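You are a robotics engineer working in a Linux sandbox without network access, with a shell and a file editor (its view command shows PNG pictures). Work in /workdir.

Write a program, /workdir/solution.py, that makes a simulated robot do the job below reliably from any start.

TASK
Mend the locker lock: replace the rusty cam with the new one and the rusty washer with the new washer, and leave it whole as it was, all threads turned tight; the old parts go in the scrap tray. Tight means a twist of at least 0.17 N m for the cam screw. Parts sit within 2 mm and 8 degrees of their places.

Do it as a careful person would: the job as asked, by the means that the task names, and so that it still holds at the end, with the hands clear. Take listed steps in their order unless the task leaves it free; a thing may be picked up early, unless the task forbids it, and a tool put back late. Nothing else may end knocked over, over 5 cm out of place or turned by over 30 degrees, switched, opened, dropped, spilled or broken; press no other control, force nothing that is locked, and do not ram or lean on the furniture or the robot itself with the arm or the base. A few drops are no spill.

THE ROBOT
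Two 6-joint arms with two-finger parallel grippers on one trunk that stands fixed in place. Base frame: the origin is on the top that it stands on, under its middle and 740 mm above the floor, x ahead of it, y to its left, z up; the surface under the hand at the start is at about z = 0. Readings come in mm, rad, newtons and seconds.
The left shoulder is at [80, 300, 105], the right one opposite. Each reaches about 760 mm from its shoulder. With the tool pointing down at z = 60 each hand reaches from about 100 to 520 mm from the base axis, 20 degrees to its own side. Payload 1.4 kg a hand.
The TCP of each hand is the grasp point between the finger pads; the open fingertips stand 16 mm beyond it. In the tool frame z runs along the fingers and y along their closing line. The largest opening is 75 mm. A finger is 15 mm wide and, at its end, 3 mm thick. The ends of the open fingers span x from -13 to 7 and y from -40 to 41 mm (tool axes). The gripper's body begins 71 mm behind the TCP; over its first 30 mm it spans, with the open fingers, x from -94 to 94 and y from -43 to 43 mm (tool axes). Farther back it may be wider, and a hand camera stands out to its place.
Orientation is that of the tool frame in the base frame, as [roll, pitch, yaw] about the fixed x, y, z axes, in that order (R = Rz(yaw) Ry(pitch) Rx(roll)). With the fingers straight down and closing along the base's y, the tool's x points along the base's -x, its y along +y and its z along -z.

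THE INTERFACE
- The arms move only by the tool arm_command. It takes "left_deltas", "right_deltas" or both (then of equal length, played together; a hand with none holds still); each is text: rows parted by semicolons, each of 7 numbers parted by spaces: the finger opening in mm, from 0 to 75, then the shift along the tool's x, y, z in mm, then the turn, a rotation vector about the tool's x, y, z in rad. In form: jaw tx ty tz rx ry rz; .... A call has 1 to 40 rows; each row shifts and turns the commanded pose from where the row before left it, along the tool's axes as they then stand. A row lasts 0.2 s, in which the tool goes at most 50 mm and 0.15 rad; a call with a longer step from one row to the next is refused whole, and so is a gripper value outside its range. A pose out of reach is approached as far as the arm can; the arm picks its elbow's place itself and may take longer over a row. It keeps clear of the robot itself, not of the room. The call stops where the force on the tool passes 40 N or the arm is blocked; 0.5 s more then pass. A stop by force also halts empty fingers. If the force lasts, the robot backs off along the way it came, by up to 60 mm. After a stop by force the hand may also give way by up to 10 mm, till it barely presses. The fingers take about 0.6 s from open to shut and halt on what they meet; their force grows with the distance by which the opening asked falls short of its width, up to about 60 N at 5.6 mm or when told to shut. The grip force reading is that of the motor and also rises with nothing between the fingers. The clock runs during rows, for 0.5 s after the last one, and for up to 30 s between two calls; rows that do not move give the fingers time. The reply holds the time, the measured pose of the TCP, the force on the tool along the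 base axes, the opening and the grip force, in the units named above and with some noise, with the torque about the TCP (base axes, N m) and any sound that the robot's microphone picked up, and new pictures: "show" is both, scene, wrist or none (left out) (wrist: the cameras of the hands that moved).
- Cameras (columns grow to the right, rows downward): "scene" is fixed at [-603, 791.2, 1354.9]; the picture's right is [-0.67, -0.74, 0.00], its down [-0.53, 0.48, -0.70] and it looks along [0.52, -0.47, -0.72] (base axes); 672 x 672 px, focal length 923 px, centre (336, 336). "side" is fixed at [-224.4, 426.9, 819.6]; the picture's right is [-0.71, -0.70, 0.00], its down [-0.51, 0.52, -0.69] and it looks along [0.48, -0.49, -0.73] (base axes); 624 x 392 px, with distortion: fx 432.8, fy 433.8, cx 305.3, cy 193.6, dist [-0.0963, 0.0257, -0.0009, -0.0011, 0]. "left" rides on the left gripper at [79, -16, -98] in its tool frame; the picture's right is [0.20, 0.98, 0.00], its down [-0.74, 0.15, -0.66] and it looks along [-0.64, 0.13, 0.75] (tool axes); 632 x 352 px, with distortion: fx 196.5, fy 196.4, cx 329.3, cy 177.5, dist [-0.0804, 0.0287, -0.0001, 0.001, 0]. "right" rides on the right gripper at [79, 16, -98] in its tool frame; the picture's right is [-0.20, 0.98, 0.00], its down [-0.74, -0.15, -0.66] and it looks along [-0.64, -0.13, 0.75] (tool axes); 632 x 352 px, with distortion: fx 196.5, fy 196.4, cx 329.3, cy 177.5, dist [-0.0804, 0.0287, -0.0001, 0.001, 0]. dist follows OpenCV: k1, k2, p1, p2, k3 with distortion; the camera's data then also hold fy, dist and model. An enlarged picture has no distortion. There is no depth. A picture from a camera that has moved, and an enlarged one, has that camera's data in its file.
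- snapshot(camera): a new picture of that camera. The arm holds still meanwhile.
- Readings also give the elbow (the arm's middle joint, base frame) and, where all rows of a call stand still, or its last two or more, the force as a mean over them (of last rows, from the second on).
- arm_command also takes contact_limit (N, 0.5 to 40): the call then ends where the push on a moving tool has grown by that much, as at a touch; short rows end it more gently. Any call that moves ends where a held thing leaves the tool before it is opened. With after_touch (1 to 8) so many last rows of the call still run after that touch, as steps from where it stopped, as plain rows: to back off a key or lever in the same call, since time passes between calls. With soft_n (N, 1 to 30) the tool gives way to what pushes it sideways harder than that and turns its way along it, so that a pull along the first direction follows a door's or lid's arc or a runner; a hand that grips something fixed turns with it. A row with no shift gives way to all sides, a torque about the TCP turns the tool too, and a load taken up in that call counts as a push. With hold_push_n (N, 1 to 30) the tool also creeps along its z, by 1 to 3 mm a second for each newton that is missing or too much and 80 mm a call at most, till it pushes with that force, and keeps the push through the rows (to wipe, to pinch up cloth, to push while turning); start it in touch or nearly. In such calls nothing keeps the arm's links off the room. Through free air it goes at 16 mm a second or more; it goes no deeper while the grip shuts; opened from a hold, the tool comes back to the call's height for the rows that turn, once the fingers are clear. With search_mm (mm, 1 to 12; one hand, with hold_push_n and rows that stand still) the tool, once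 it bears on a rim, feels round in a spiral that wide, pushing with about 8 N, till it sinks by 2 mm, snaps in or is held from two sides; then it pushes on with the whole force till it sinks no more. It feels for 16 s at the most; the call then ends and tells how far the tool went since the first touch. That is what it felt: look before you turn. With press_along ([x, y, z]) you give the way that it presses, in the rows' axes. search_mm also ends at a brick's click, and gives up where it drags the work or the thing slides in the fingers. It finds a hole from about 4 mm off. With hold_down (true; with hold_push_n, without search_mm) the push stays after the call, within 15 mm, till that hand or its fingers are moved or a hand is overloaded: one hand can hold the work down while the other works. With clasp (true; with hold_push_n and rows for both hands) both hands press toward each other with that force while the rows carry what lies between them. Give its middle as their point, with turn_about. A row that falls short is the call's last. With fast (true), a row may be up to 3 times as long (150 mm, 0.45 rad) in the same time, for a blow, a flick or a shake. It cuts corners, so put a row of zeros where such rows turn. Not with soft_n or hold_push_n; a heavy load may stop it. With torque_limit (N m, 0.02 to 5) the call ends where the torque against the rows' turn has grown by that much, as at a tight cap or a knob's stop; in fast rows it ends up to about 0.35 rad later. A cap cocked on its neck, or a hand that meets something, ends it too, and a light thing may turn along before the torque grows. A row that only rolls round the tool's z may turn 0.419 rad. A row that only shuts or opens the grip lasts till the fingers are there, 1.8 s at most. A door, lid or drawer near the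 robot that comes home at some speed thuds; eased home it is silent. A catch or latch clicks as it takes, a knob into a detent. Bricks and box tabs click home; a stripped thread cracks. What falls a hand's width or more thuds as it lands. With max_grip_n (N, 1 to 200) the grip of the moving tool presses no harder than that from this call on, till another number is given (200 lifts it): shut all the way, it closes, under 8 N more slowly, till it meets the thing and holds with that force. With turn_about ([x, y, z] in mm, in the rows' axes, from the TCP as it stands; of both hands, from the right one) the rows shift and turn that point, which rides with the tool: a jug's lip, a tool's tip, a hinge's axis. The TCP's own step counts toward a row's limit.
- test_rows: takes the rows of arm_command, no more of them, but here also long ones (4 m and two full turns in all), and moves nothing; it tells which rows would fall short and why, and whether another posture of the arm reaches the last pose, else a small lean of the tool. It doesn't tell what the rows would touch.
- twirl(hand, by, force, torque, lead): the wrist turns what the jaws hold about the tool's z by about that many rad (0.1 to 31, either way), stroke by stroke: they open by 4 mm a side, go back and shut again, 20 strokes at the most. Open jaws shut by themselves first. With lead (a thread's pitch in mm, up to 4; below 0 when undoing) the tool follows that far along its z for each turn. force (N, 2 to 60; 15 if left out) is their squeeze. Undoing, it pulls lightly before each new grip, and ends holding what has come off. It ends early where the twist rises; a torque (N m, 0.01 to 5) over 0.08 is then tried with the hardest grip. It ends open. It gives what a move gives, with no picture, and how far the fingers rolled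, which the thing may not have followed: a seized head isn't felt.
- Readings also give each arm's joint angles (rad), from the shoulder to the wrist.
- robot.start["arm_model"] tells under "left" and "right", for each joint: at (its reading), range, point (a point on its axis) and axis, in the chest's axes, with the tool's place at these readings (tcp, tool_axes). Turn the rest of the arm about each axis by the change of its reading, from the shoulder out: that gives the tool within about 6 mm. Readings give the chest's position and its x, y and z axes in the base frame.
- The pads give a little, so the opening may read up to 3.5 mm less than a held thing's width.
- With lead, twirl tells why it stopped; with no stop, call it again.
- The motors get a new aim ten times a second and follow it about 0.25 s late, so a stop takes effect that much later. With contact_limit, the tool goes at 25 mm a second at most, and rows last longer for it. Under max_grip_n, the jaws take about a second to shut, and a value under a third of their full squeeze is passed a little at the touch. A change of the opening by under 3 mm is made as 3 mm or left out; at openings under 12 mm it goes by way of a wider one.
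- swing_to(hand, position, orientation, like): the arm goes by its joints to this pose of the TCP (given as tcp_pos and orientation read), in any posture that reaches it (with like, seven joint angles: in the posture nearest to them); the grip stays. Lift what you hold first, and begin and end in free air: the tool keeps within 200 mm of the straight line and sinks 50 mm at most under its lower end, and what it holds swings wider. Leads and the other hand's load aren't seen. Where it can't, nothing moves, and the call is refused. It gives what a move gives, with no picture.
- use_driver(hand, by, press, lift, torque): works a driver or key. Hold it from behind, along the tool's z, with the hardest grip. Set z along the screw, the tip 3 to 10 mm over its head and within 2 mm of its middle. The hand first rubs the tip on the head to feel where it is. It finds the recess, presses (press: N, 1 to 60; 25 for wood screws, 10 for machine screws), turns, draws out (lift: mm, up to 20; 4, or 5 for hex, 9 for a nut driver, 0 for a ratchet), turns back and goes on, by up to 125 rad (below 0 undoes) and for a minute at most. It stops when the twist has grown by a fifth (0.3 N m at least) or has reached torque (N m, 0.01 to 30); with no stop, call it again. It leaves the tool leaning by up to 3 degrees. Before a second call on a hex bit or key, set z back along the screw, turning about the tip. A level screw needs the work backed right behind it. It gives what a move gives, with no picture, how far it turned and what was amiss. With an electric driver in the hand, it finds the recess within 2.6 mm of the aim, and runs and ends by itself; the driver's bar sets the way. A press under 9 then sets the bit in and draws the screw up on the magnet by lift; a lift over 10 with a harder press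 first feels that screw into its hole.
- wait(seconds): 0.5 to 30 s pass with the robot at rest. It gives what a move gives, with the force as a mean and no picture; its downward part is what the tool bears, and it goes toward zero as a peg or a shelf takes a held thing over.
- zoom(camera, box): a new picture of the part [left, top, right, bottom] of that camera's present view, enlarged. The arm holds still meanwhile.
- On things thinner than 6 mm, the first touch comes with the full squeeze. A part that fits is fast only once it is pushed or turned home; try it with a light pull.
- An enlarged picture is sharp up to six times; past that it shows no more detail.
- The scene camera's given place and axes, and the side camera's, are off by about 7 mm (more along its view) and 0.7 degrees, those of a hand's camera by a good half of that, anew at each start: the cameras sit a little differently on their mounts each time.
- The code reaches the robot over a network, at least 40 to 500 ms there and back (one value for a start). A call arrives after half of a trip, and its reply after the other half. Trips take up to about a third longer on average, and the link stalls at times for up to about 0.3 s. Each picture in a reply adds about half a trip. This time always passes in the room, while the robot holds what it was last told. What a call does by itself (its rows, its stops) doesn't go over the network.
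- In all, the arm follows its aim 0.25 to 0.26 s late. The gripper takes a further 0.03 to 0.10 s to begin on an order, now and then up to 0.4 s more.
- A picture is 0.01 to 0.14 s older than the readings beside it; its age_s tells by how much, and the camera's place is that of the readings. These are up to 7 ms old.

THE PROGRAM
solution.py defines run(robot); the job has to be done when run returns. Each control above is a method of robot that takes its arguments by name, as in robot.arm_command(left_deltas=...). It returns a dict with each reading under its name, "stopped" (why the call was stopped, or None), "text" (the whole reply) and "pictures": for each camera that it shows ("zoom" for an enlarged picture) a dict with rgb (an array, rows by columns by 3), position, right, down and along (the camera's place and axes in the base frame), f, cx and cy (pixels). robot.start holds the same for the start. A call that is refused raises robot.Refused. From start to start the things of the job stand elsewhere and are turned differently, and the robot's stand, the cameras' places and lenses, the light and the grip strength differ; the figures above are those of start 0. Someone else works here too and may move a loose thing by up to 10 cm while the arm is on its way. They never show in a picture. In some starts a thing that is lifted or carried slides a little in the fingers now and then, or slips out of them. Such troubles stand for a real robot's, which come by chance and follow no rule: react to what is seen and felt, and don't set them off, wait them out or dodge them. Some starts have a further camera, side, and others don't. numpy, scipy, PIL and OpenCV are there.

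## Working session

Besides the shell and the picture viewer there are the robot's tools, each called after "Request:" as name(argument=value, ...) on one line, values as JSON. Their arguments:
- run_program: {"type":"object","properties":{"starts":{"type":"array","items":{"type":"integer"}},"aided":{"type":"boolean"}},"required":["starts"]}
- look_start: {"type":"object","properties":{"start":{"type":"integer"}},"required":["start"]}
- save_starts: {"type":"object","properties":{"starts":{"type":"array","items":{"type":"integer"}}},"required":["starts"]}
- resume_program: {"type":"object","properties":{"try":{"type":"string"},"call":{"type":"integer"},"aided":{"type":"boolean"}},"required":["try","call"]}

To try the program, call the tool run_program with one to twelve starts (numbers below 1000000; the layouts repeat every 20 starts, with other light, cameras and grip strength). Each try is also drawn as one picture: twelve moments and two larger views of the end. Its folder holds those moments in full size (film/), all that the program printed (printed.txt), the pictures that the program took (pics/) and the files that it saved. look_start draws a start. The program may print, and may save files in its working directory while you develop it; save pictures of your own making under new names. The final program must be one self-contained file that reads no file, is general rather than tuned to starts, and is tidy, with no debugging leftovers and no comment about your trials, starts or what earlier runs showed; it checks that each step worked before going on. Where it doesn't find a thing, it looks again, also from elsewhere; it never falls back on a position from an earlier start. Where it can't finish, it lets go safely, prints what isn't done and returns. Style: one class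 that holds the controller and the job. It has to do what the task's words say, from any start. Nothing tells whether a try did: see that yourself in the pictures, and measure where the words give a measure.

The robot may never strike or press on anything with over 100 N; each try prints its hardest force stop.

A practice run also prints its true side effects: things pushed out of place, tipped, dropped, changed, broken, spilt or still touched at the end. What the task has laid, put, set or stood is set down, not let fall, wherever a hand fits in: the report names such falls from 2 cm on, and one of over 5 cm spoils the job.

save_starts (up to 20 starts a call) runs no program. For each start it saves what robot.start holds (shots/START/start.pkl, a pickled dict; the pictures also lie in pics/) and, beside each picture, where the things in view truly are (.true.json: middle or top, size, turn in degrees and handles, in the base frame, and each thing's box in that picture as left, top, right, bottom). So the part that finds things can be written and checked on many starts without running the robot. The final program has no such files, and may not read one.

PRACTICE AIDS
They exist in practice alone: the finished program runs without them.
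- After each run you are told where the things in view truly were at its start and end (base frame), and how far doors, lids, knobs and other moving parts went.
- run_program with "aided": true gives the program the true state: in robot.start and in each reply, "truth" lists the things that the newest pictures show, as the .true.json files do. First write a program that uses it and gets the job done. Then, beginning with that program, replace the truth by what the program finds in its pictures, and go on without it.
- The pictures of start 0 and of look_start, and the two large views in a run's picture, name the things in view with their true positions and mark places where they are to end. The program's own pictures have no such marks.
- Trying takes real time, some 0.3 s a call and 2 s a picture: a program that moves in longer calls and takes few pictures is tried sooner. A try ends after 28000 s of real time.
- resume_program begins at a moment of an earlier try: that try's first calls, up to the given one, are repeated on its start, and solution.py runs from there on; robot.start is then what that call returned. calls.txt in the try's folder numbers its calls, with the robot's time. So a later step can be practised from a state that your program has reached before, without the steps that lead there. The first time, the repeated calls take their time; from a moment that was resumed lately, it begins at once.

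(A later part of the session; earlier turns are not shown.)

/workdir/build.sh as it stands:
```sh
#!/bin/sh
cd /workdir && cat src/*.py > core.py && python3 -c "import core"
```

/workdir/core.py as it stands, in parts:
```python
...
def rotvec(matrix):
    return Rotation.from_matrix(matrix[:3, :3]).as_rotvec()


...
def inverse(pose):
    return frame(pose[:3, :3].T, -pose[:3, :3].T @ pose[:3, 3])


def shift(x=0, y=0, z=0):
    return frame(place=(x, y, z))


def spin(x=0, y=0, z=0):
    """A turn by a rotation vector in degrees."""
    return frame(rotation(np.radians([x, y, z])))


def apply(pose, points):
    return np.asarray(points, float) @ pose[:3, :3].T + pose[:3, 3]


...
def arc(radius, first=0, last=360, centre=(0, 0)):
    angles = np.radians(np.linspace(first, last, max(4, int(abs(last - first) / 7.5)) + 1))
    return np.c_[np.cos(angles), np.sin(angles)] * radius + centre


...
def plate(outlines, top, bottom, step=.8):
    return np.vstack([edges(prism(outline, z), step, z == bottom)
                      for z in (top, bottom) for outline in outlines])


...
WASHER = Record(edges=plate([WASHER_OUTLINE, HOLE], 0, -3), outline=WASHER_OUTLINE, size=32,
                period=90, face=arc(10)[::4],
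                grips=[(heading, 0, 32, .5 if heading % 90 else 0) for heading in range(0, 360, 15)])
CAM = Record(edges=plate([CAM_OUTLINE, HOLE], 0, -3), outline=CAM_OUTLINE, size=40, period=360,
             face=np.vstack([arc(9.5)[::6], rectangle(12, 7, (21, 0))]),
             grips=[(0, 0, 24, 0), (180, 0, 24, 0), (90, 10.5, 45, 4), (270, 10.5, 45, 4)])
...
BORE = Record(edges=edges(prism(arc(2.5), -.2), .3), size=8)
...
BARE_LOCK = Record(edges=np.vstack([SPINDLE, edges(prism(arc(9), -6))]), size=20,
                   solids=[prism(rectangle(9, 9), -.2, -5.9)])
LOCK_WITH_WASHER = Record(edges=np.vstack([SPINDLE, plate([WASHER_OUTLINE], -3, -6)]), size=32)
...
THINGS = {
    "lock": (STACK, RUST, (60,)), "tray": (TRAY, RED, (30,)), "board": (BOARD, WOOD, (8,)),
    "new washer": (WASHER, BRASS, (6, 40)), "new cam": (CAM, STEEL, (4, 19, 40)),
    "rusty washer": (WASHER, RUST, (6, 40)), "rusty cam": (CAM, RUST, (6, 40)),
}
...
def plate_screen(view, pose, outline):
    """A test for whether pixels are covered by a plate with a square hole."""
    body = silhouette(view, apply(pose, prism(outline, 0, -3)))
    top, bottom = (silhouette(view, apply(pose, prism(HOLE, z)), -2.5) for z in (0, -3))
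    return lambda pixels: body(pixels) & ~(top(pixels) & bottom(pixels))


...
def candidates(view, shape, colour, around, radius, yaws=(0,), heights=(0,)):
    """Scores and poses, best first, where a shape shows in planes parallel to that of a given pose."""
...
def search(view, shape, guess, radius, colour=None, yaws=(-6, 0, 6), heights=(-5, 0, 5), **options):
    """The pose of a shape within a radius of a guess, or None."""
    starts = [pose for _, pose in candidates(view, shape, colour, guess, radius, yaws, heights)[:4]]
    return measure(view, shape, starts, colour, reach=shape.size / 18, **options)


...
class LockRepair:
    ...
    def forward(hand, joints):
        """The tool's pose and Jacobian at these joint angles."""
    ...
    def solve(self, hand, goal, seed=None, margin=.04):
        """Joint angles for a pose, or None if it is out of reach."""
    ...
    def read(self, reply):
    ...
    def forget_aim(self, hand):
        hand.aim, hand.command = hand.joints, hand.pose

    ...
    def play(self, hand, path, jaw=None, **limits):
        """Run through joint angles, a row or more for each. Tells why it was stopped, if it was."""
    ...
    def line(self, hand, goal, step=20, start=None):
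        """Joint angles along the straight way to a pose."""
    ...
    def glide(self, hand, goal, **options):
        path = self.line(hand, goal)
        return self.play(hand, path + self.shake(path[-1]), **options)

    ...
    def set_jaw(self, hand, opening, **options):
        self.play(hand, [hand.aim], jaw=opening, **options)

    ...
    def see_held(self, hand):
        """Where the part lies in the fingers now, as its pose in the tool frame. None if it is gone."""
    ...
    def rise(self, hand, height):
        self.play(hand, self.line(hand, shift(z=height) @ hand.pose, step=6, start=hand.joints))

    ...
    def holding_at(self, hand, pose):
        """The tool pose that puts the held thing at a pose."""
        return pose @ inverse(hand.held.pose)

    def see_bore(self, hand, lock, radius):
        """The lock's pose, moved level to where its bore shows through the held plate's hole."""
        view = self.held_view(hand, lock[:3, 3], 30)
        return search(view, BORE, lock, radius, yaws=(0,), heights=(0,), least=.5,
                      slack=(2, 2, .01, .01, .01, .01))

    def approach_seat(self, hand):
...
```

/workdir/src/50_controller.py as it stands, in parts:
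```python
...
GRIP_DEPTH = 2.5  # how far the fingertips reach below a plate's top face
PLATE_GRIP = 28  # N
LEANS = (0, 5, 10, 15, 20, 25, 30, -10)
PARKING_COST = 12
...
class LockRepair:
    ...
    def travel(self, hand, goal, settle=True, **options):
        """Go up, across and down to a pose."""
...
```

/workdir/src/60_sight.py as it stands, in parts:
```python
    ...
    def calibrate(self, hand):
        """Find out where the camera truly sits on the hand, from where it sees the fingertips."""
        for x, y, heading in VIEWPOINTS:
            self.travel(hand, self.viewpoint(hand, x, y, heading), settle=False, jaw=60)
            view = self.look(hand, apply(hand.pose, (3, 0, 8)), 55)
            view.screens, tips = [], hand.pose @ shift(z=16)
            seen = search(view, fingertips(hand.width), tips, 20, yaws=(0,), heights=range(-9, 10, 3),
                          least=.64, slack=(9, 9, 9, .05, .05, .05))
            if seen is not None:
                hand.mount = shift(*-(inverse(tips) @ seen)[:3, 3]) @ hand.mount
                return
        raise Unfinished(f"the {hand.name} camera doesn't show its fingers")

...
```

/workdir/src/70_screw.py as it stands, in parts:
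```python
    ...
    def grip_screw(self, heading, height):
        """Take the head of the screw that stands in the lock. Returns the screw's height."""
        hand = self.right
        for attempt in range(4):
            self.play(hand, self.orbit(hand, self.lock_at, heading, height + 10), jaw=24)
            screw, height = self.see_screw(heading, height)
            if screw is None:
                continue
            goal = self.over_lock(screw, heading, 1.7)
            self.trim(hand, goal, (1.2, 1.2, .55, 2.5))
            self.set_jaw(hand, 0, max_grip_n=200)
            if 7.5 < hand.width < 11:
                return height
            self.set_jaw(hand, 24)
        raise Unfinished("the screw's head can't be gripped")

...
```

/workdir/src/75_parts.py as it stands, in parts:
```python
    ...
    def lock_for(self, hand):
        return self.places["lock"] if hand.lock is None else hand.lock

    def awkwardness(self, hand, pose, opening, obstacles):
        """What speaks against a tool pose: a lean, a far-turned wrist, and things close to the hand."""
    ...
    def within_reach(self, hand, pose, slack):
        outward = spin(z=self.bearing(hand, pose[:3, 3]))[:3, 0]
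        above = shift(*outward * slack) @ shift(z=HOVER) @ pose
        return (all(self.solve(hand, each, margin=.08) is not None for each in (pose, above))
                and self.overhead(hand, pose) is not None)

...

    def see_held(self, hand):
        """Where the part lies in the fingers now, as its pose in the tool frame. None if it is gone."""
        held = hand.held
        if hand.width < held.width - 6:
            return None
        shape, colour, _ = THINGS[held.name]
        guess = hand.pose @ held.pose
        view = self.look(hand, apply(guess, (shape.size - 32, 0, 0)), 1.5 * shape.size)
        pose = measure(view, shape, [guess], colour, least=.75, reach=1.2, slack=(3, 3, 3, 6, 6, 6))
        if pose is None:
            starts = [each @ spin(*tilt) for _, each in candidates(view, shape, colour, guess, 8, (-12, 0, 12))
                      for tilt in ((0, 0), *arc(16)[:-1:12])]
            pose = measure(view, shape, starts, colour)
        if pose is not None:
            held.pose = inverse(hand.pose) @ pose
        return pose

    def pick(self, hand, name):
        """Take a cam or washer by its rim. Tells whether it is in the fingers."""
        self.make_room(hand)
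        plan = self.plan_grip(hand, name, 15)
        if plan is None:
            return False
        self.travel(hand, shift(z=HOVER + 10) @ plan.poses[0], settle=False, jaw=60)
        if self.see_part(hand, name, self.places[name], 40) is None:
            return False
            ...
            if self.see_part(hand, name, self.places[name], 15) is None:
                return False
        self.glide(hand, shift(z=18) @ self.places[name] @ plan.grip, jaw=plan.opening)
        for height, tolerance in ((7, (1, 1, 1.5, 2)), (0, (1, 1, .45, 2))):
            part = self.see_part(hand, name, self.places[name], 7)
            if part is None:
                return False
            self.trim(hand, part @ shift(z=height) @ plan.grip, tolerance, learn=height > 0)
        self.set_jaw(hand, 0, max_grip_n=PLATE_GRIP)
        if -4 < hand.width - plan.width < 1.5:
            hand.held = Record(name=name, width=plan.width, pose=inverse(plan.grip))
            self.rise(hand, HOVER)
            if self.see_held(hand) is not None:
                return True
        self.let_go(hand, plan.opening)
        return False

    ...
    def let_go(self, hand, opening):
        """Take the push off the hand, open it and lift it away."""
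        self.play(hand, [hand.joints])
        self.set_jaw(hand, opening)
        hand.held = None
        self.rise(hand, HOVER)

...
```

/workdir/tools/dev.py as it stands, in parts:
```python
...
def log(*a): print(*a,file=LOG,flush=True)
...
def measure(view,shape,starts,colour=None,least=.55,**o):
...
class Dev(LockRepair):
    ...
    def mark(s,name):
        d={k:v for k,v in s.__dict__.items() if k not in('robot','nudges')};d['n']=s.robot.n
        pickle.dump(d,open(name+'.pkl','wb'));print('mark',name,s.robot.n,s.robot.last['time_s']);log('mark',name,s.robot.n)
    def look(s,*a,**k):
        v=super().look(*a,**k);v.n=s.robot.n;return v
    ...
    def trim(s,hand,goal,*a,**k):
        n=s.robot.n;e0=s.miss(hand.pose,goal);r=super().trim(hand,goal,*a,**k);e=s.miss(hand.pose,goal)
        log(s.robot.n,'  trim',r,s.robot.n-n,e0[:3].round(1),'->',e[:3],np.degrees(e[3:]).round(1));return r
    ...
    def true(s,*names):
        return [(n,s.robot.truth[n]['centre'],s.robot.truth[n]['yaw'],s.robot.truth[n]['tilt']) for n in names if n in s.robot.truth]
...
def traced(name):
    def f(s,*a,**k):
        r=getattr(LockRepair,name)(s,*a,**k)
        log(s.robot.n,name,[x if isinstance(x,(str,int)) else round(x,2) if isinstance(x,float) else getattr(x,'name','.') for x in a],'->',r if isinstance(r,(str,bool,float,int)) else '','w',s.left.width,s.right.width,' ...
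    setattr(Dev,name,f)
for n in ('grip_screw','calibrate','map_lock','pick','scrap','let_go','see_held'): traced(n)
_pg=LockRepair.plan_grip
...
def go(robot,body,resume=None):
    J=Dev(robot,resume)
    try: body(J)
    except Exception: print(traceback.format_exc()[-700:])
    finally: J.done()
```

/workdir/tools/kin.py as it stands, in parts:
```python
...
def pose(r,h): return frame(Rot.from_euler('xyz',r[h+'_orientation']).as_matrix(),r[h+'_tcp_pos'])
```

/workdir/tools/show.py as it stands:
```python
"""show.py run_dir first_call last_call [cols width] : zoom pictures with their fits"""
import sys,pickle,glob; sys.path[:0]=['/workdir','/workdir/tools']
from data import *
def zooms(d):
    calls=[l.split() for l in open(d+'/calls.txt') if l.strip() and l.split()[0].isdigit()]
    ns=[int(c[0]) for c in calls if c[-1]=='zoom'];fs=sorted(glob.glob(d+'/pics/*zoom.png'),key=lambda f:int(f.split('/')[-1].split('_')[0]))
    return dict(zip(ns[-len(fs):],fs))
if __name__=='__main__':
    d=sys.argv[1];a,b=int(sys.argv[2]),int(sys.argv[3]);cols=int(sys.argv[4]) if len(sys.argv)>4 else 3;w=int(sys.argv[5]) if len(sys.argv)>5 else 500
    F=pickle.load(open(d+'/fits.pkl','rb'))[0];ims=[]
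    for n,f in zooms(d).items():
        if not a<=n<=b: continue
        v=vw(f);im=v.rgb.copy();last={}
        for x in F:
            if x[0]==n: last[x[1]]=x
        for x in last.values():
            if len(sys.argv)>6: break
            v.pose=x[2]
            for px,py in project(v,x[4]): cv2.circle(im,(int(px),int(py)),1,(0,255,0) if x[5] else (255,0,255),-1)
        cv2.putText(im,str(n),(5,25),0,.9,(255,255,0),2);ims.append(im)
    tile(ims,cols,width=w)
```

```bash
cd /workdir && python3 - <<'E'
p='src/60_sight.py';s=open(p).read()
s=s.replace('''            view = self.look(hand, apply(hand.pose, (3, 0, 8)), 55)
''','''            self.read(self.robot.wait(seconds=.5))
            at_rest = hand.pose
            view = self.look(hand, apply(hand.pose, (3, 0, 8)), 55)
            hand.stated_mount = inverse(at_rest) @ hand.pose @ hand.stated_mount
''')
open(p,'w').write(s)
E
./build.sh; cat > tools/exp.py <<'E'
from dev import *
def fixmount(J):
    for h in J.hands:
        J.read(J.robot.wait(seconds=.5));a=h.pose;J.look(h,a[:3,3]);h.stated_mount=inverse(a)@h.pose@h.stated_mount
def resync(J,h,p=None):
    p=h.pose if p is None else p;q=J.solve(h,p,h.joints,-1)
    J.read(J.robot.swing_to(hand=h.name,position=list(p[:3,3]),orientation=list(Rotation.from_matrix(p[:3,:3]).as_euler('xyz')),like=list(np.insert(q,2,0))));h.aim=q;h.command=p
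def rel(h,lock):
    r=inverse(lock)@h.pose@h.held.pose;return np.r_[r[:3,3],np.degrees(rotvec(r))].round(1)
def trial(J,h,lock,method,e,yaw=0):
    n=J.robot.n;t=J.robot.last['time_s'];at=lambda p:J.holding_at(h,p)
    base=lock@shift(*e)@spin(z=yaw);tr=[]
    if method[0]=='tilt':
        _,th,off,D,S=method;u=np.array([1,1,0])/2**.5
        base=base@shift(*u*off)@shift(z=-3)@spin(*np.cross([0,0,1],u)*th)@shift(z=3)
    J.glide(h,at(shift(z=15)@base));J.trim(h,at(shift(z=5.5)@base),(.4,.4,.8,1),tries=8);tr.append(rel(h,lock))
    if method[0]=='search':
        J.play(h,[h.joints])
        r=J.read(J.robot.arm_command(**{h.name+'_deltas':';'.join(['0 0 0 0 0 0 0']*3)},hold_push_n=method[1],search_mm=method[2]));J.forget_aim(h)
        log([l for l in r['text'].split('\n') if ':' not in l[:22] or 'stop' in l]);tr.append(rel(h,lock));up=45
    else:
        J.trim(h,at(shift(z=2.6)@base),(.4,.4,.5,1),tries=3,learn=False);tr.append(rel(h,lock));p=h.pose;up=25
        if method[0]=='tilt':
            J.play(h,J.line(h,shift(z=-D)@p,step=4,start=h.joints));tr.append(rel(h,lock))
            J.play(h,J.line(h,shift(*lock[:3,:3]@u*-S)@shift(z=-D)@p,step=1.5));tr.append(rel(h,lock))
        else:
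            _,D,A=method;path=J.line(h,shift(z=-D)@p,step=4,start=h.joints)
            for k in range(36): path+=J.line(h,shift(A*(k+12)/48*np.cos(k*.7),A*(k+12)/48*np.sin(k*.7),-D)@p,start=path[-1])
            J.play(h,path);tr.append(rel(h,lock))
    ok=tr[-1][2]<.8
    J.play(h,J.line(h,shift(z=up)@h.pose,step=5,start=h.joints));resync(J,h)
    old=h.held.pose;s=J.see_held(h);d=inverse(old)@h.held.pose
    log('TRIAL',method,e,ok,*tr,'slip',d[:3,3].round(1),np.degrees(rotvec(d)).round(1),J.robot.n-n)
    print(method,e,ok,tr[-1],'slip',np.degrees(rotvec(d)).round(0),J.robot.n-n)
    return s is not None
E
cat > solution.py <<'E'
import sys; sys.path.insert(0,'/workdir/tools')
from exp import *
def body(J):
    h=J.left;J.rise(h,20);fixmount(J)
    lock=J.approach_seat(h)
    J.glide(h,J.holding_at(h,lock@shift(z=14)))
    J.trim(h,J.holding_at(h,lock@shift(z=4.5)),(.5,.5,.5,1))
    b=J.see_bore(h,lock,3);print((inverse(lock)@b)[:3,3]);J.lk=b;J.rise(h,15);J.mark('above')
    for m in (('tilt',8,1.6,14,14),('dither',12,12),('search',8,3)):
        for e in ((0,0),(.7,-.7),(-.7,.5)):
            if not trial(J,h,b,m,e): return
def run(robot): go(robot,body,'/workdir/runs/027_start3/above.pkl')
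E
```

```text
(no output)
```

Request:
resume_program(try="027_start3", call=222)

```text
start 3: the program ran to its end; ended at 504 s after 63 calls; force stops 0; side effects: rp stop is still touched; rp screw is still touched; picture: runs/029_start3/film.png
truly, at the start (base frame, mm): new washer middle [187.0, 101.0, 2.0], turned -68.0 degrees; new cam middle [268.0, 174.0, 18.0], turned -98.0 degrees; cam screw middle [300.0, -40.0, 57.0], turned -90.0 degrees; rusty cam middle [300.0, -29.0, 58.0], turned -90.0 degrees; rusty washer middle [300.0, -40.0, 55.0], turned -90.0 degrees; scrap tray top [301.0, 326.0, 4.0], turned -69.0 degrees; red scrap tray middle [301.0, 326.0, 15.0], turned -69.0 degrees; leaflet middle [574.0, -256.0, 133.0], turned -97.0 degrees; spares board middle [288.0, 137.0, 10.0], turned -98.0 degrees; cross screwdriver middle [383.0, 75.0, 15.0], turned -89.0 degrees
truly, at the end (base frame, mm): new washer middle [299.0, -36.0, 75.0], turned -87.0 degrees; new cam middle [268.0, 174.0, 18.0], turned -98.0 degrees; cam screw middle [365.0, -398.0, 113.0], turned -80.0 degrees; rusty cam middle [289.0, 347.0, 6.0], turned 11.0 degrees; rusty washer middle [313.0, 305.0, 6.0], turned 1.0 degrees; scrap tray top [301.0, 326.0, 4.0], turned -69.0 degrees; cross screwdriver middle [383.0, 75.0, 15.0], turned -89.0 degrees; spares board middle [288.0, 137.0, 10.0], turned -98.0 degrees; leaflet middle [574.0, -256.0, 133.0], turned -97.0 degrees; red scrap tray middle [301.0, 326.0, 15.0], turned -69.0 degrees
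[-0.7  -1.31  0.  ]
mark above 239 438.5
('tilt', 8, 1.6, 14, 14) (0, 0) True [-1.3 -1.5 -3.4 -5.2  5.9  0.1] slip [ 6. -0.  1.] 17
('tilt', 8, 1.6, 14, 14) (0.7, -0.7) True [-1.6 -1.4 -4.1 -4.7  5.7 -0. ] slip [ 5. -0. -0.] 14
('tilt', 8, 1.6, 14, 14) (-0.7, 0.5) True [-1.8  1.1 -2.3 -4.5  6.2  0.3] slip [-22.  -0.  -0.] 15
Traceback (most recent call last):
  File "/workdir/tools/dev.py", line 68, in go
    try: body(J)
         ~~~~^^^
  File "solution.py", line 11, in body
    if not trial(J,h,b,m,e): return
           ~~~~~^^^^^^^^^^^
  File "/workdir/tools/exp.py", line 16, in trial
    J.glide(h,at(shift(z=15)@base));J.trim(h,at(shift(z=5.5)@base),(.4,.4,.8,1),tries=8);tr.append(rel(h,lock))
    ~~~~~~~^^^^^^^^^^^^^^^^^^^^^^^^
  File "/workdir/core.py", line 547, in glide
    path = self.line(hand, goal)
  File "/workdir/core.py", line 535, in line
    raise Unfinished(f"a place is out of the {hand.name} arm's reach")
core.Unfinished: a place is out of the left arm's reach
```

```bash
cd /workdir; d=$(ls -d runs/* | tail -n 1); grep -v "fit WASHER\|see_held" $d/log.txt
```

```text
230   fit BARE_LOCK OK 0.80 0.70 [302.08 -36.59  63.4 ] yaw 0.4 [-0.9 -1.1]
237   trim True 6 [ 0.4  0.7 -5.3] -> [-0.14  0.12  0.47] [-0.7 -0.2 -0.2]
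238   fit BORE OK 0.65 1.00 [301.39 -37.91  63.36] yaw 0.4 [-0.9 -1.1]
mark above 239
248   trim False 8 [ 0.8 -1.6 -5.5] -> [-1.05 -0.16 -0.23] [-0.4 -0.3 -0. ]
251   trim False 3 [-1.  -0.2 -3.1] -> [-0.45  0.04  0.37] [-0.2 -0.6 -0.1]
TRIAL ('tilt', 8, 1.6, 14, 14) (0, 0) True [ 2.5  1.8  5.7 -5.2  5.9  0.1] [ 1.8  1.5  2.2 -5.4  6.3  0.1] [ 1.3  0.7 -3.5 -5.6  6.5  0.1] [-1.3 -1.5 -3.4 -5.2  5.9  0.1] slip [-0.  -0.   0.2] [ 6.  -0.1  0.6] 17
262   trim True 5 [ 1.1 -0.4 -9.7] -> [-0.2   0.01 -0.34] [-0.7 -0.5  0.2]
265   trim False 3 [-0.2  0.  -3.2] -> [ 1.1  -0.29  1.66] [-0.9 -0.6  0.3]
TRIAL ('tilt', 8, 1.6, 14, 14) (0.7, -0.7) True [ 2.3  1.   5.8 -5.   6.2 -0.1] [ 0.9  1.3  0.9 -4.8  6.2 -0.3] [ 0.5 -0.1 -4.3 -5.2  6.4 -0.3] [-1.6 -1.4 -4.1 -4.7  5.7 -0. ] slip [ 0.  -0.4  0. ] [ 5.3 -0.3 -0.3] 14
277   trim True 6 [ 1.4 -3.2 -4.8] -> [-0.01  0.04  0.58] [-0.5 -0.7  0.2]
280   trim False 3 [-0.   0.  -2.3] -> [-0.31 -0.36  2.18] [-1.  -1.1  0.2]
TRIAL ('tilt', 8, 1.6, 14, 14) (-0.7, 0.5) True [ 0.6  2.1  4.9 -5.1  6.4 -0.2] [ 0.8  2.5  0.3 -4.6  6.8 -0.2] [ 0.3  2.8 -2.6 -4.7  6.7 -0.2] [-1.8  1.1 -2.3 -4.5  6.2  0.3] slip [ 0.   0.3 -0.1] [-22.2  -0.1  -0.3] 15
```

```bash
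cd /workdir && python3 - <<'E'
p='tools/exp.py';s=open(p).read()
s=s.replace("tr.append(rel(h,lock))","tr.append(st(J,h,lock))").replace("ok=tr[-1][2]<.8","ok=J.robot.truth[h.held.name]['centre'][2]")
s=s.replace("def trial(","""def st(J,h,lock):
    J.look(h,lock[:3,3],44);t=J.robot.truth[h.held.name]
    return f"\\n    {J.robot.n} {rel(h,lock)} true {t['centre']} {t['yaw']} {t['tilt']} F {J.robot.last[h.name+'_wrist_force']}"
def trial(""")
s=s.replace("print(method,e,ok,tr[-1],","print(method,e,ok,")
open(p,'w').write(s)
E
cat > solution.py <<'E'
import sys; sys.path.insert(0,'/workdir/tools')
from exp import *
def body(J):
    h=J.left;J.set_jaw(h,0,max_grip_n=200);print(h.width);J.see_held(h)
    for m in (('search',8,3),('tilt',8,1.6,14,14),('dither',12,12)):
        for e in ((0,0),(.7,-.7)):
            if not trial(J,h,J.lk,m,e): return
def run(robot): go(robot,body,'/workdir/runs/029_start3/above.pkl')
E
```

```text
(no output)
```

Request:
resume_program(try="029_start3", call=239, aided=true)

```text
start 3: the program ran to its end; ended at 610 s after 109 calls; force stops 0; side effects: rp stop is still touched; rp screw is still touched; picture: runs/030_start3/film.png
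truly, at the start (base frame, mm): new washer middle [187.0, 101.0, 2.0], turned -68.0 degrees; new cam middle [268.0, 174.0, 18.0], turned -98.0 degrees; cam screw middle [300.0, -40.0, 57.0], turned -90.0 degrees; rusty cam middle [300.0, -29.0, 58.0], turned -90.0 degrees; rusty washer middle [300.0, -40.0, 55.0], turned -90.0 degrees; scrap tray top [301.0, 326.0, 4.0], turned -69.0 degrees; red scrap tray middle [301.0, 326.0, 15.0], turned -69.0 degrees; leaflet middle [574.0, -256.0, 133.0], turned -97.0 degrees; spares board middle [288.0, 137.0, 10.0], turned -98.0 degrees; cross screwdriver middle [383.0, 75.0, 15.0], turned -89.0 degrees
truly, at the end (base frame, mm): new washer middle [306.0, -49.0, 88.0], turned -90.0 degrees; new cam middle [268.0, 174.0, 18.0], turned -98.0 degrees; cam screw middle [364.0, -397.0, 112.0], turned -83.0 degrees; rusty cam middle [289.0, 347.0, 6.0], turned 11.0 degrees; rusty washer middle [313.0, 305.0, 6.0], turned 1.0 degrees; scrap tray top [301.0, 326.0, 4.0], turned -69.0 degrees; cross screwdriver middle [383.0, 75.0, 15.0], turned -89.0 degrees; spares board middle [288.0, 137.0, 10.0], turned -98.0 degrees; leaflet middle [574.0, -256.0, 133.0], turned -97.0 degrees; red scrap tray middle [301.0, 326.0, 15.0], turned -69.0 degrees
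30.2
('search', 8, 3) (0, 0) 56.0 slip [ 1.  0. -0.] 11
('search', 8, 3) (0.7, -0.7) 56.0 slip [0. 0. 0.] 16
('tilt', 8, 1.6, 14, 14) (0, 0) 57.0 slip [ 0. -0.  1.] 21
('tilt', 8, 1.6, 14, 14) (0.7, -0.7) 57.0 slip [0. 0. 0.] 21
('dither', 12, 12) (0, 0) 56.0 slip [-0.  0.  0.] 19
('dither', 12, 12) (0.7, -0.7) 61.0 slip [ 1. -0. -0.] 19
```

```bash
cd /workdir; d=$(ls -d runs/* | tail -n 1); grep -v "fit WASHER\|see_held\|trim" $d/log.txt;  python3 tools/show.py $d 240 999 6 320 x
```

```text
["left joints allow a turn about the tool's z of: [1.396, -2.618]", 'the left tool went since the first touch: [0.1, -0.1, -0.1]']
TRIAL ('search', 8, 3) (0, 0) 56.0 
    246 [ 0.3  0.3  5.6  0.3  0.1 -0.3] true [299.0, -40.0, 64.0] -90.0 0 F [-0.2, -0.6, 0.4] 
    249 [-1.2 -1.3 -4.2 -0.2 -0.4 -0.4] true [300.0, -40.0, 56.0] -90.0 0 F [0.0, 1.5, 10.0] slip [-0.   0.1  0.3] [ 0.9  0.1 -0.1] 11
["left joints allow a turn about the tool's z of: [1.396, -2.618]", 'the left tool went since the first touch: [0.1, -0.1, -0.2]']
TRIAL ('search', 8, 3) (0.7, -0.7) 56.0 
    262 [ 1.  -0.6  4.9  0.8  0.4  0. ] true [300.0, -42.0, 63.0] -90.0 1 F [-0.3, 0.6, 0.3] 
    265 [-0.9 -1.4 -4.   0.3 -0.2 -0.1] true [300.0, -40.0, 56.0] -89.0 0 F [-0.3, 0.6, 9.9] slip [-0. -0.  0.] [0.4 0.1 0.1] 16
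TRIAL ('tilt', 8, 1.6, 14, 14) (0, 0) 57.0 
    278 [ 1.1  2.   5.1 -4.7  6.2 -0.2] true [301.0, -39.0, 64.0] -90.0 8 F [-0.6, 1.6, -0.4] 
    282 [ 0.7  1.7  2.4 -4.6  6.4 -0.1] true [301.0, -39.0, 62.0] -89.0 8 F [-1.0, 1.1, -0.5] 
    284 [ 0.1  0.5 -2.8 -4.9  6.5 -0.1] true [300.0, -40.0, 57.0] -89.0 8 F [2.5, -2.2, 6.8] 
    286 [-1.8 -1.  -3.  -4.1  5.4 -0. ] true [300.0, -40.0, 57.0] -89.0 7 F [2.5, 0.0, 4.3] slip [-0.   0.   0.1] [ 0.5 -0.2  0.6] 21
TRIAL ('tilt', 8, 1.6, 14, 14) (0.7, -0.7) 57.0 
    299 [ 1.7  1.5  4.6 -4.5  6.7 -0.1] true [301.0, -39.0, 64.0] -90.0 8 F [0.4, -0.2, -1.1] 
    303 [ 1.6  1.2  1.9 -4.3  7.   0. ] true [301.0, -40.0, 61.0] -90.0 9 F [0.3, 0.3, -0.8] 
    305 [ 0.5  1.  -2.8 -4.6  7.   0. ] true [300.0, -40.0, 57.0] -90.0 9 F [2.8, -3.0, 7.0] 
    307 [-1.6 -1.  -2.8 -4.1  6.3  0. ] true [300.0, -40.0, 57.0] -90.0 8 F [2.4, 0.1, 4.8] slip [ 0.  -0.1 -0.1] [0. 0. 0.] 21
TRIAL ('dither', 12, 12) (0, 0) 56.0 
    320 [ 0.2  0.6  5.5  1.2 -0.  -0. ] true [300.0, -40.0, 64.0] -90.0 1 F [0.2, 0.2, -0.7] 
    324 [-0.2  0.4  2.4  1.2  0.2  0.1] true [299.0, -40.0, 61.0] -90.0 1 F [0.3, -0.5, 0.2] 
    326 [ 0.9  0.2 -3.2  1.9  0.3  0.3] true [300.0, -40.0, 56.0] -90.0 1 F [-2.4, 3.6, -0.5] slip [ 0. -0. -0.] [-0.4  0.1  0.1] 19
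TRIAL ('dither', 12, 12) (0.7, -0.7) 61.0 
    339 [ 1.  -1.1  6.4  0.7  0.9  0. ] true [300.0, -42.0, 65.0] -90.0 1 F [0.5, -0.4, 0.5] 
    343 [ 0.7 -0.7  2.8  1.2  1.2  0. ] true [300.0, -42.0, 61.0] -90.0 2 F [1.8, -3.7, 2.1] 
    345 [ 5.6 -7.3  2.1  0.4  0.5  0.3] true [304.0, -48.0, 61.0] -90.0 1 F [-4.4, 3.7, 1.0] slip [-0.   0.1  0.2] [ 1.  -0.1 -0.1] 19
```

View /workdir/pics/a.png

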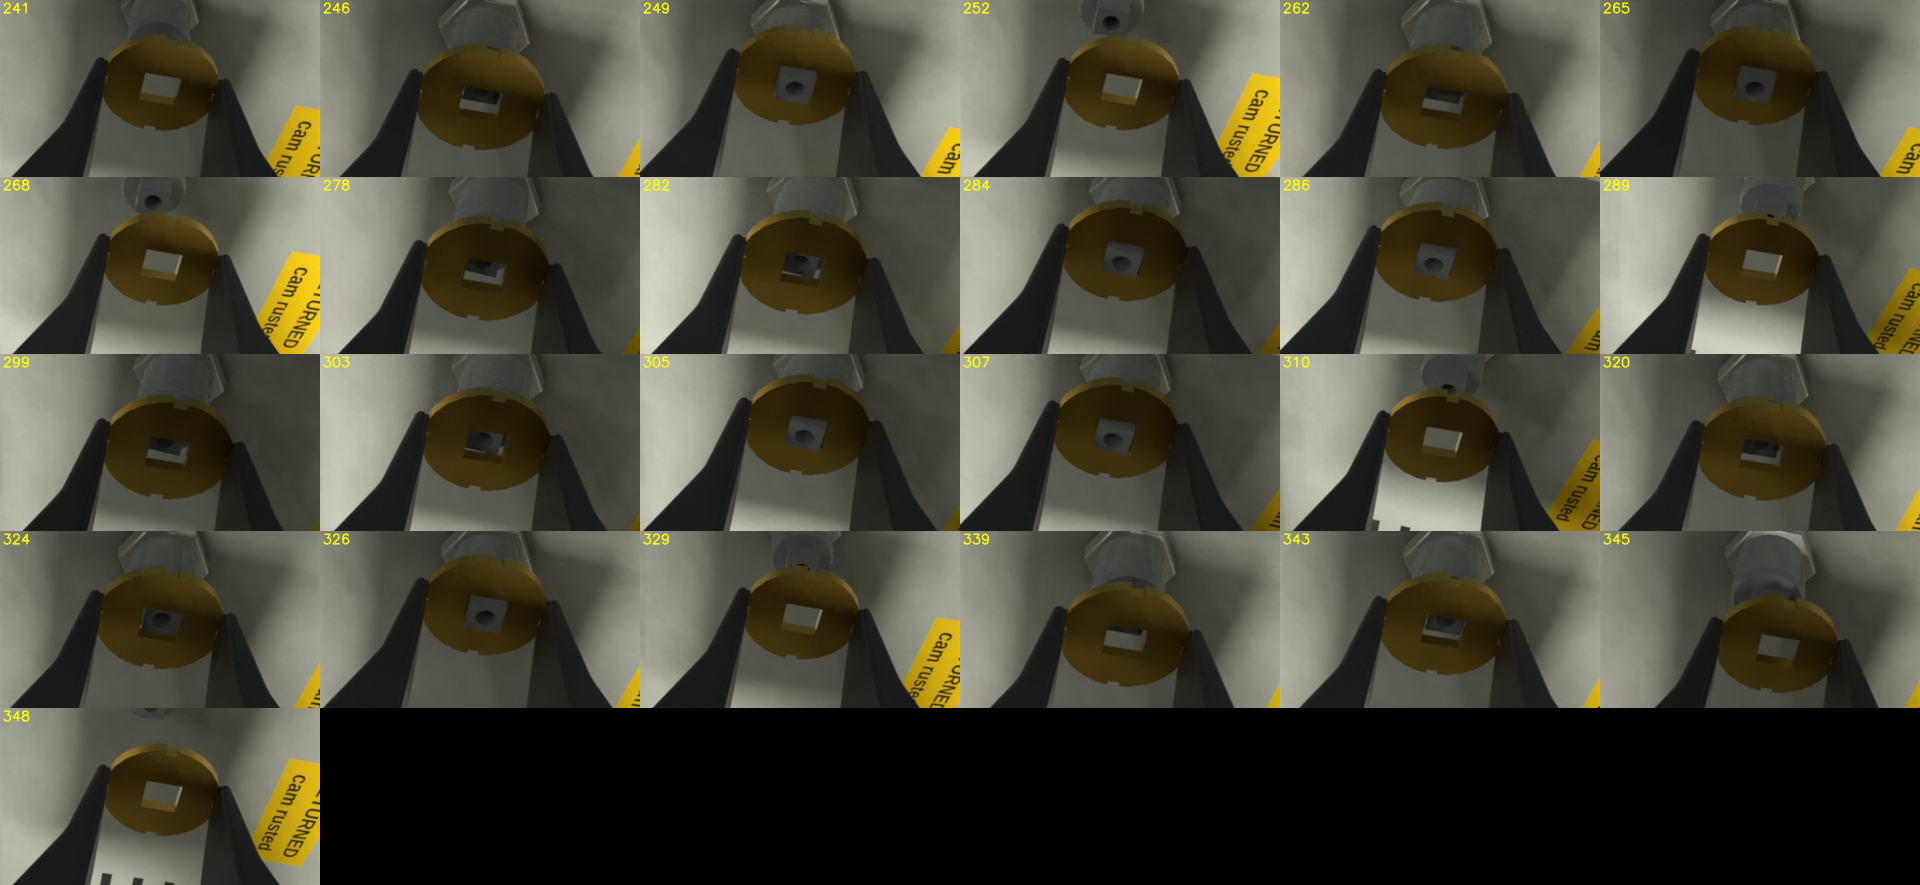

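```bash
cd /workdir && cat >> tools/exp.py <<'E'
def quick(J,h,lock,method,e,yaw=0,z0=5.5):
    n=J.robot.n;at=lambda p:J.holding_at(h,p);base=lock@shift(*e)@spin(z=yaw)
    J.glide(h,at(shift(z=z0+9)@base));J.trim(h,at(shift(z=z0)@base),(.4,.4,1,1),tries=6);a=rel(h,lock);t=J.robot.last['time_s'];x=''
    if method[0]=='search':
        J.play(h,[h.joints])
        r=J.read(J.robot.arm_command(**{h.name+'_deltas':';'.join(['0 0 0 0 0 0 0']*2)},hold_push_n=method[1],search_mm=method[2]));J.forget_aim(h)
        x=[l.split(':')[-1] for l in r['text'].split('\n') if 'first touch' in l],r['stopped'];up=45
    else:
        J.play(h,J.line(h,shift(z=-method[1])@h.pose,step=2,start=h.joints));up=22
    b=rel(h,lock);t=J.robot.last['time_s']-t;f=J.robot.last[h.name+'_wrist_force']
    J.play(h,J.line(h,shift(z=up)@h.pose,step=8,start=h.joints));resync(J,h)
    print(method[0],a[:3],yaw,'->',b[:3],x,f[2],f'{t:.0f}s')
E
cat > solution.py <<'E'
import sys; sys.path.insert(0,'/workdir/tools')
from exp import *
def body(J):
    h=J.left;J.set_jaw(h,0,max_grip_n=200);J.see_held(h);L=J.lk@shift(-.3,.3)
    for e in ((1,0),(-1,0),(0,1),(0,-1)): quick(J,h,L,('push',16),e)
    for e in ((2.5,0),(-2.5,0),(0,2.5),(0,-2.5),(2,2),(-2,-2)): quick(J,h,L,('search',8,4),e)
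    for y in (5,-7): quick(J,h,L,('search',8,4),(1,1),y)
    old=h.held.pose;J.see_held(h);print(np.degrees(rotvec(inverse(old)@h.held.pose)))
def run(robot): go(robot,body,'/workdir/runs/029_start3/above.pkl')
E
```

```text
(no output)
```

Request:
resume_program(try="029_start3", call=239)

```text
start 3: the program ran to its end; ended at 738 s after 122 calls; force stops 0; side effects: rp stop is still touched; rp screw is still touched; picture: runs/031_start3/film.png
truly, at the start (base frame, mm): new washer middle [187.0, 101.0, 2.0], turned -68.0 degrees; new cam middle [268.0, 174.0, 18.0], turned -98.0 degrees; cam screw middle [300.0, -40.0, 57.0], turned -90.0 degrees; rusty cam middle [300.0, -29.0, 58.0], turned -90.0 degrees; rusty washer middle [300.0, -40.0, 55.0], turned -90.0 degrees; scrap tray top [301.0, 326.0, 4.0], turned -69.0 degrees; red scrap tray middle [301.0, 326.0, 15.0], turned -69.0 degrees; leaflet middle [574.0, -256.0, 133.0], turned -97.0 degrees; spares board middle [288.0, 137.0, 10.0], turned -98.0 degrees; cross screwdriver middle [383.0, 75.0, 15.0], turned -89.0 degrees
truly, at the end (base frame, mm): new washer middle [297.0, -38.0, 91.0], turned -96.0 degrees; new cam middle [268.0, 174.0, 18.0], turned -98.0 degrees; cam screw middle [364.0, -398.0, 113.0], turned -85.0 degrees; rusty cam middle [289.0, 347.0, 6.0], turned 11.0 degrees; rusty washer middle [313.0, 305.0, 6.0], turned 1.0 degrees; scrap tray top [301.0, 326.0, 4.0], turned -69.0 degrees; cross screwdriver middle [383.0, 75.0, 15.0], turned -89.0 degrees; spares board middle [288.0, 137.0, 10.0], turned -98.0 degrees; leaflet middle [574.0, -256.0, 133.0], turned -97.0 degrees; red scrap tray middle [301.0, 326.0, 15.0], turned -69.0 degrees
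push [1.  0.1 6.1] 0 -> [ 0.8  0.2 -3. ]  5.6 2s
push [-1.4  0.1  4.5] 0 -> [-2.7  0.5  2.7]  9.1 2s
push [-0.2  0.9  5.5] 0 -> [-1.1  2.2  2.3]  9.8 2s
push [ 1.  -0.9  5.3] 0 -> [ 0.6 -0.5 -2.8]  5.4 2s
search [ 2.7 -0.2  5.7] 0 -> [ 0.3 -0.7 -3.2] ([' [-0.7, -0.9, -6.1]'], 'stopped in row 2 (left hand): it sank and bears again, or is held from two sides; the commanded pose is now the measured one') 0.9 7s
search [-2.4  0.1  5.8] 0 -> [-5.7 -0.5  1.4] ([' [-0.1, -0.2, -0.6]'], None) 8.7 18s
search [0.6 2.9 5.5] 0 -> [-1.5  2.7  1.4] ([' [0.0, -0.2, -0.6]'], None) 8.8 18s
search [ 0.4 -2.5  5.2] 0 -> [-0.1 -4.3  1.7] ([' [-0.1, -0.1, -0.3]'], None) 8.3 18s
search [2.5 1.8 4.2] 0 -> [ 0.7 -0.8 -4.4] ([' [-0.2, 0.0, -0.2]'], None) 7.6 19s
search [-3.8  1.3  4.8] 0 -> [-6.   1.9  1.3] ([' [-0.1, -0.2, -0.3]'], None) 8.3 18s
search [-0.6  2.4  5.1] 5 -> [-2.8  3.1  1.1] ([' [0.0, -0.1, -0.3]'], None) 8.7 18s
search [0.6 1.  4.9] -7 -> [-1.  -0.   0.7] ([' [-0.1, -0.4, -0.7]'], None) 7.0 18s
[-7.33  0.01  0.65]
```

```bash
cd /workdir && cat > solution.py <<'E'
import sys; sys.path.insert(0,'/workdir/tools')
from exp import *
def body(J):
    h=J.left;resync(J,h);q=h.aim.copy();rng=np.random.default_rng(0);D=[];T=[]
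    for k in range(24):
        a=q+rng.normal(size=6)*DEAD_BAND*1.5;J.play(h,[a,a,a]);r=J.robot.last
        jac=J.forward(h,h.joints)[1];D.append(h.aim-h.joints);T.append(jac[:3].T@np.array(r['left_wrist_force'])*1e-3+jac[3:].T@np.array(r['left_ft_torque']))
    D=np.array(D);T=np.array(T)
    for j in range(6):
        p=np.polyfit(D[:,j],T[:,j],1);print(j,p,np.std(T[:,j]-np.polyval(p,D[:,j])).round(3),np.abs(T[:,j]).max().round(2))
def run(robot): go(robot,body)
E
```

```text
(no output)
```

Request:
run_program(starts=[3,5], aided=true)

```text
start 3: the program ran to its end; ended at 29 s after 25 calls; force stops 0; side effects: none; picture: runs/032_start3/film.png
truly, at the start (base frame, mm): new washer middle [187.0, 101.0, 2.0], turned -68.0 degrees; new cam middle [268.0, 174.0, 18.0], turned -98.0 degrees; cam screw middle [300.0, -40.0, 57.0], turned -90.0 degrees; rusty cam middle [300.0, -29.0, 58.0], turned -90.0 degrees; rusty washer middle [300.0, -40.0, 55.0], turned -90.0 degrees; scrap tray top [301.0, 326.0, 4.0], turned -69.0 degrees; red scrap tray middle [301.0, 326.0, 15.0], turned -69.0 degrees; leaflet middle [574.0, -256.0, 133.0], turned -97.0 degrees; spares board middle [288.0, 137.0, 10.0], turned -98.0 degrees; cross screwdriver middle [383.0, 75.0, 15.0], turned -89.0 degrees
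truly, at the end (base frame, mm): new washer middle [187.0, 101.0, 2.0], turned -68.0 degrees; new cam middle [268.0, 174.0, 18.0], turned -98.0 degrees; cam screw middle [300.0, -40.0, 57.0], turned -90.0 degrees; rusty cam middle [300.0, -29.0, 58.0], turned -90.0 degrees; rusty washer middle [300.0, -40.0, 55.0], turned -90.0 degrees; scrap tray top [301.0, 326.0, 4.0], turned -69.0 degrees; red scrap tray middle [301.0, 326.0, 15.0], turned -69.0 degrees; leaflet middle [574.0, -256.0, 133.0], turned -97.0 degrees; spares board middle [288.0, 137.0, 10.0], turned -98.0 degrees; cross screwdriver middle [383.0, 75.0, 15.0], turned -89.0 degrees
0 [-2.93 -0.01] 0.114 0.27
1 [2.57 0.07] 0.298 0.63
2 [-35.36   0.18] 0.472 1.15
3 [-10.73  -0.01] 0.495 1.09
4 [-2.21  0.01] 0.054 0.16
5 [-2.42 -0.01] 0.027 0.08

start 5: the program ran to its end; ended at 31 s after 25 calls; force stops 0; side effects: none; picture: runs/032_start5/film.png
truly, at the start (base frame, mm): new washer middle [218.0, 0.0, 10.0], turned 21.0 degrees; new cam middle [175.0, -29.0, 18.0], turned -62.0 degrees; cam screw middle [300.0, -190.0, 57.0], turned -90.0 degrees; rusty cam middle [300.0, -179.0, 58.0], turned -90.0 degrees; rusty washer middle [300.0, -190.0, 55.0], turned -90.0 degrees; scrap tray top [235.0, 135.0, 4.0], turned -110.0 degrees; leaflet middle [578.0, -308.0, 133.0], turned -103.0 degrees; red scrap tray middle [235.0, 135.0, 15.0], turned -110.0 degrees; cross screwdriver middle [371.0, -60.0, 15.0], turned -81.0 degrees; spares board middle [213.0, -48.0, 10.0], turned -62.0 degrees
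truly, at the end (base frame, mm): new washer middle [218.0, 0.0, 10.0], turned 21.0 degrees; new cam middle [175.0, -29.0, 18.0], turned -62.0 degrees; cam screw middle [300.0, -190.0, 57.0], turned -90.0 degrees; rusty cam middle [300.0, -179.0, 58.0], turned -90.0 degrees; rusty washer middle [300.0, -190.0, 55.0], turned -90.0 degrees; scrap tray top [235.0, 135.0, 4.0], turned -110.0 degrees; leaflet middle [578.0, -308.0, 133.0], turned -103.0 degrees; red scrap tray middle [235.0, 135.0, 15.0], turned -110.0 degrees; cross screwdriver middle [371.0, -60.0, 15.0], turned -81.0 degrees; spares board middle [213.0, -48.0, 10.0], turned -62.0 degrees
0 [-14.3  -0. ] 0.206 0.49
1 [1.24 0.09] 0.333 0.68
2 [-49.    -0.02] 0.36 1.39
3 [-9.82  0.02] 0.567 0.99
4 [-1.62  0.02] 0.104 0.23
5 [-2.45 -0.  ] 0.036 0.08
```

```bash
cd /workdir && cat > src/78_seat.py <<'E'

    # -- seating a plate

    @staticmethod
    def holding_at(hand, pose):
        """The tool pose that puts the held thing at a pose."""
        return pose @ inverse(hand.held.pose)

    @staticmethod
    def tipped(corner, x=0, y=0, z=0, share=1):
        """A plate's pose on the lock, with one corner of its hole dipped and offsets toward that corner."""
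        dip = np.array([-corner[1], corner[0]]) * SEATING_TILT * share / np.sqrt(2)
        return shift(x * corner[0], y * corner[1], z - 3) @ spin(*dip) @ shift(z=3)

    def plan_seating(self, hand, shape):
        """The turn of the held plate on the spindle and the corner to dip."""
        options = []
        for yaw, corner in product(range(0, 360, shape.period), product((1, -1), repeat=2)):
            poses = [self.holding_at(hand, self.lock_for(hand) @ spin(z=yaw) @ self.tipped(corner, share=k))
                     for k in (0, 1)]
            if all(self.within_reach(hand, pose, 0) for pose in poses):
                cost = sum(self.awkwardness(hand, pose, 30, ()) for pose in poses)
                options.append((cost + (shape is CAM) * corner[0], yaw, corner))
        return min(options)[1:] if options else None

    def hook_on(self, hand, corner):
        """Press the dipped corner over the spindle's, draw it up against it, and level the plate."""
        start = hand.pose @ hand.held.pose @ inverse(self.tipped(corner))
        path = [hand.joints]
        for x, y, z, share in ((0, 0, -12, 1), (-8, -8, -12, 1), (-13, -3, -12, 1), (-3, -13, -12, 1),
                               (-11, -11, -12, 1), (-8, -8, -15, -.2), (2, -4, -18, 0), (-4, 2, -18, 0),
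                               (-1.5, -1.5, -18, 0)):
            goal = self.holding_at(hand, start @ self.tipped(corner, x, y, z, share))
            path += self.line(hand, goal, step=2.5, start=path[-1])
        self.play(hand, path)

    def is_seated(self, hand, lock, depth):
        """Whether the held plate has sunk onto the spindle, by the arm's reading and by sight."""
        part, view = self.see_held(hand)
        if part is None or (inverse(lock) @ part)[2, 3] > 1.6 - depth / 2:
            return False
        spindle = part @ shift(z=depth)
        bore = search(view, BORE, spindle, 2, yaws=(0,), heights=(0,), least=.5, slack=(2, 2, *[.01] * 4))
        return bore is not None and np.linalg.norm((inverse(spindle) @ bore)[:2, 3]) < 1

    def seat(self, hand):
        """Put the held plate on the spindle. Tells whether it lies there."""
        shape = THINGS[hand.held.name][0]
        beneath, depth = (BARE_LOCK, 3) if shape is WASHER else (LOCK_WITH_WASHER, 0)
        yaw, corner = self.plan_seating(hand, shape)
        lock = self.lock_for(hand) @ spin(z=yaw)
        self.travel(hand, self.holding_at(hand, shift(z=40) @ lock), settle=False)
        for offset in (1.3, 1.3, 2.2, .6, 1.3, 2.8):
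            clear = -20 * (shape is CAM) * np.array([0, hand.side, 0])
            self.glide(hand, self.holding_at(hand, lock @ shift(*clear) @ shift(z=35)))
            part, view = self.see_held(hand, lock[:3, 3])
            if part is None:
                return False
            view.screens.append(plate_screen(view, part, shape.outline))
            seen = search(view, beneath, lock, 12, yaws=(0,), heights=(-3, 0, 3), least=.5,
                          slack=(4, 4, 2, .7, .7, 1.5))
            if seen is None:
                continue
            lock = seen
            self.glide(hand, self.holding_at(hand, lock @ self.tipped(corner, offset, offset, 15)))
            for height, tolerance, tries in ((6, (.6, .6, 1.2, 1.2), 8), (3.2, (.7, .7, .9, 1.5), 3)):
                goal = self.holding_at(hand, lock @ self.tipped(corner, offset, offset, height))
                self.trim(hand, goal, tolerance, tries, learn=height > 5)
            self.hook_on(hand, corner)
            if self.is_seated(hand, lock, depth):
                self.let_go(hand, hand.held.width + 12)
                return True
            self.rise(hand, 20)
        return False
E
python3 - <<'E'
p='src/75_parts.py';s=open(p).read()
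a=s.index("    def see_held");b=s.index("    def pick")
s=s[:a]+'''    def see_held(self, hand, also=None):
        """Measure the held plate anew. Gives its pose, None if it is gone, and the picture."""
        held = hand.held
        shape, colour, _ = THINGS[held.name]
        guess = hand.pose @ held.pose
        middle = apply(guess, (shape.size - 32, 0, 0))
        if also is None:
            view = self.look(hand, middle, 1.4 * shape.size)
        else:
            view = self.look(hand, (middle + also) / 2, 70)
        if hand.width < held.width - 6:
            return None, view
        guess = hand.pose @ held.pose
        pose = measure(view, shape, [guess], colour, least=.75, reach=1.2, slack=(3, 3, 3, 6, 6, 6))
        if pose is None:
            ranked = candidates(view, shape, colour, guess, 8, (-12, 0, 12))
            starts = [each @ spin(*tilt) for _, each in ranked for tilt in ((0, 0), *arc(16)[:-1:12])]
            pose = measure(view, shape, [guess] + starts, colour)
        if pose is not None:
            held.pose = inverse(hand.pose) @ pose
        return pose, view

'''+s[b:]
s=s.replace("if self.see_held(hand) is not None:","if self.see_held(hand)[0] is not None:")
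s=s.replace("self.set_jaw(hand, 0, max_grip_n=PLATE_GRIP)","self.set_jaw(hand, 0)")
s=s.replace("hand.held = Record(name=name, width=plan.width, pose=inverse(plan.grip))","hand.held = Record(name=name, width=plan.width, pose=inverse(hand.pose) @ part)")
s=s.replace("pose=inverse(hand.pose) @ part)","pose=inverse(plan.grip))")
open(p,'w').write(s)
p='src/50_controller.py';s=open(p).read()
s=s.replace("PLATE_GRIP = 28  # N\n","SEATING_TILT = 8\n")
open(p,'w').write(s)
p='src/70_screw.py';s=open(p).read()
s=s.replace("self.set_jaw(hand, 0, max_grip_n=200)","self.set_jaw(hand, 0)")
open(p,'w').write(s)
p='tools/dev.py';s=open(p).read()
s=s.replace("'let_go','see_held'): traced(n)","""'let_go','seat','is_seated'): traced(n)
def hook_on(s,hand,corner):
    a=hand.pose@hand.held.pose;LockRepair.hook_on(s,hand,corner);log(s.robot.n,'  hook',corner,a[:3,3],'moved',(hand.pose@hand.held.pose-a)[:3,3],s.robot.last[hand.name+'_wrist_force'])
Dev.hook_on=hook_on""")
s=s.replace("isinstance(r,(str,bool,float,int))","isinstance(r,(str,bool,float,int,np.bool_))")
open(p,'w').write(s)
E
./build.sh; cat > solution.py <<'E'
import sys; sys.path.insert(0,'/workdir/tools')
from exp import *
def body(J):
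    h=J.left;J.set_jaw(h,0,max_grip_n=200)
    print(J.seat(h),J.true('new washer'));J.mark('washer')
    print(J.pick(h,'new cam'),J.true('new cam'));J.mark('camheld')
    print(J.seat(h),J.true('new cam'));J.mark('cam')
    J.look(h,J.lock_for(h)[:3,3])
def run(robot): go(robot,body,'/workdir/runs/029_start3/above.pkl')
E
```

```text
(no output)
```

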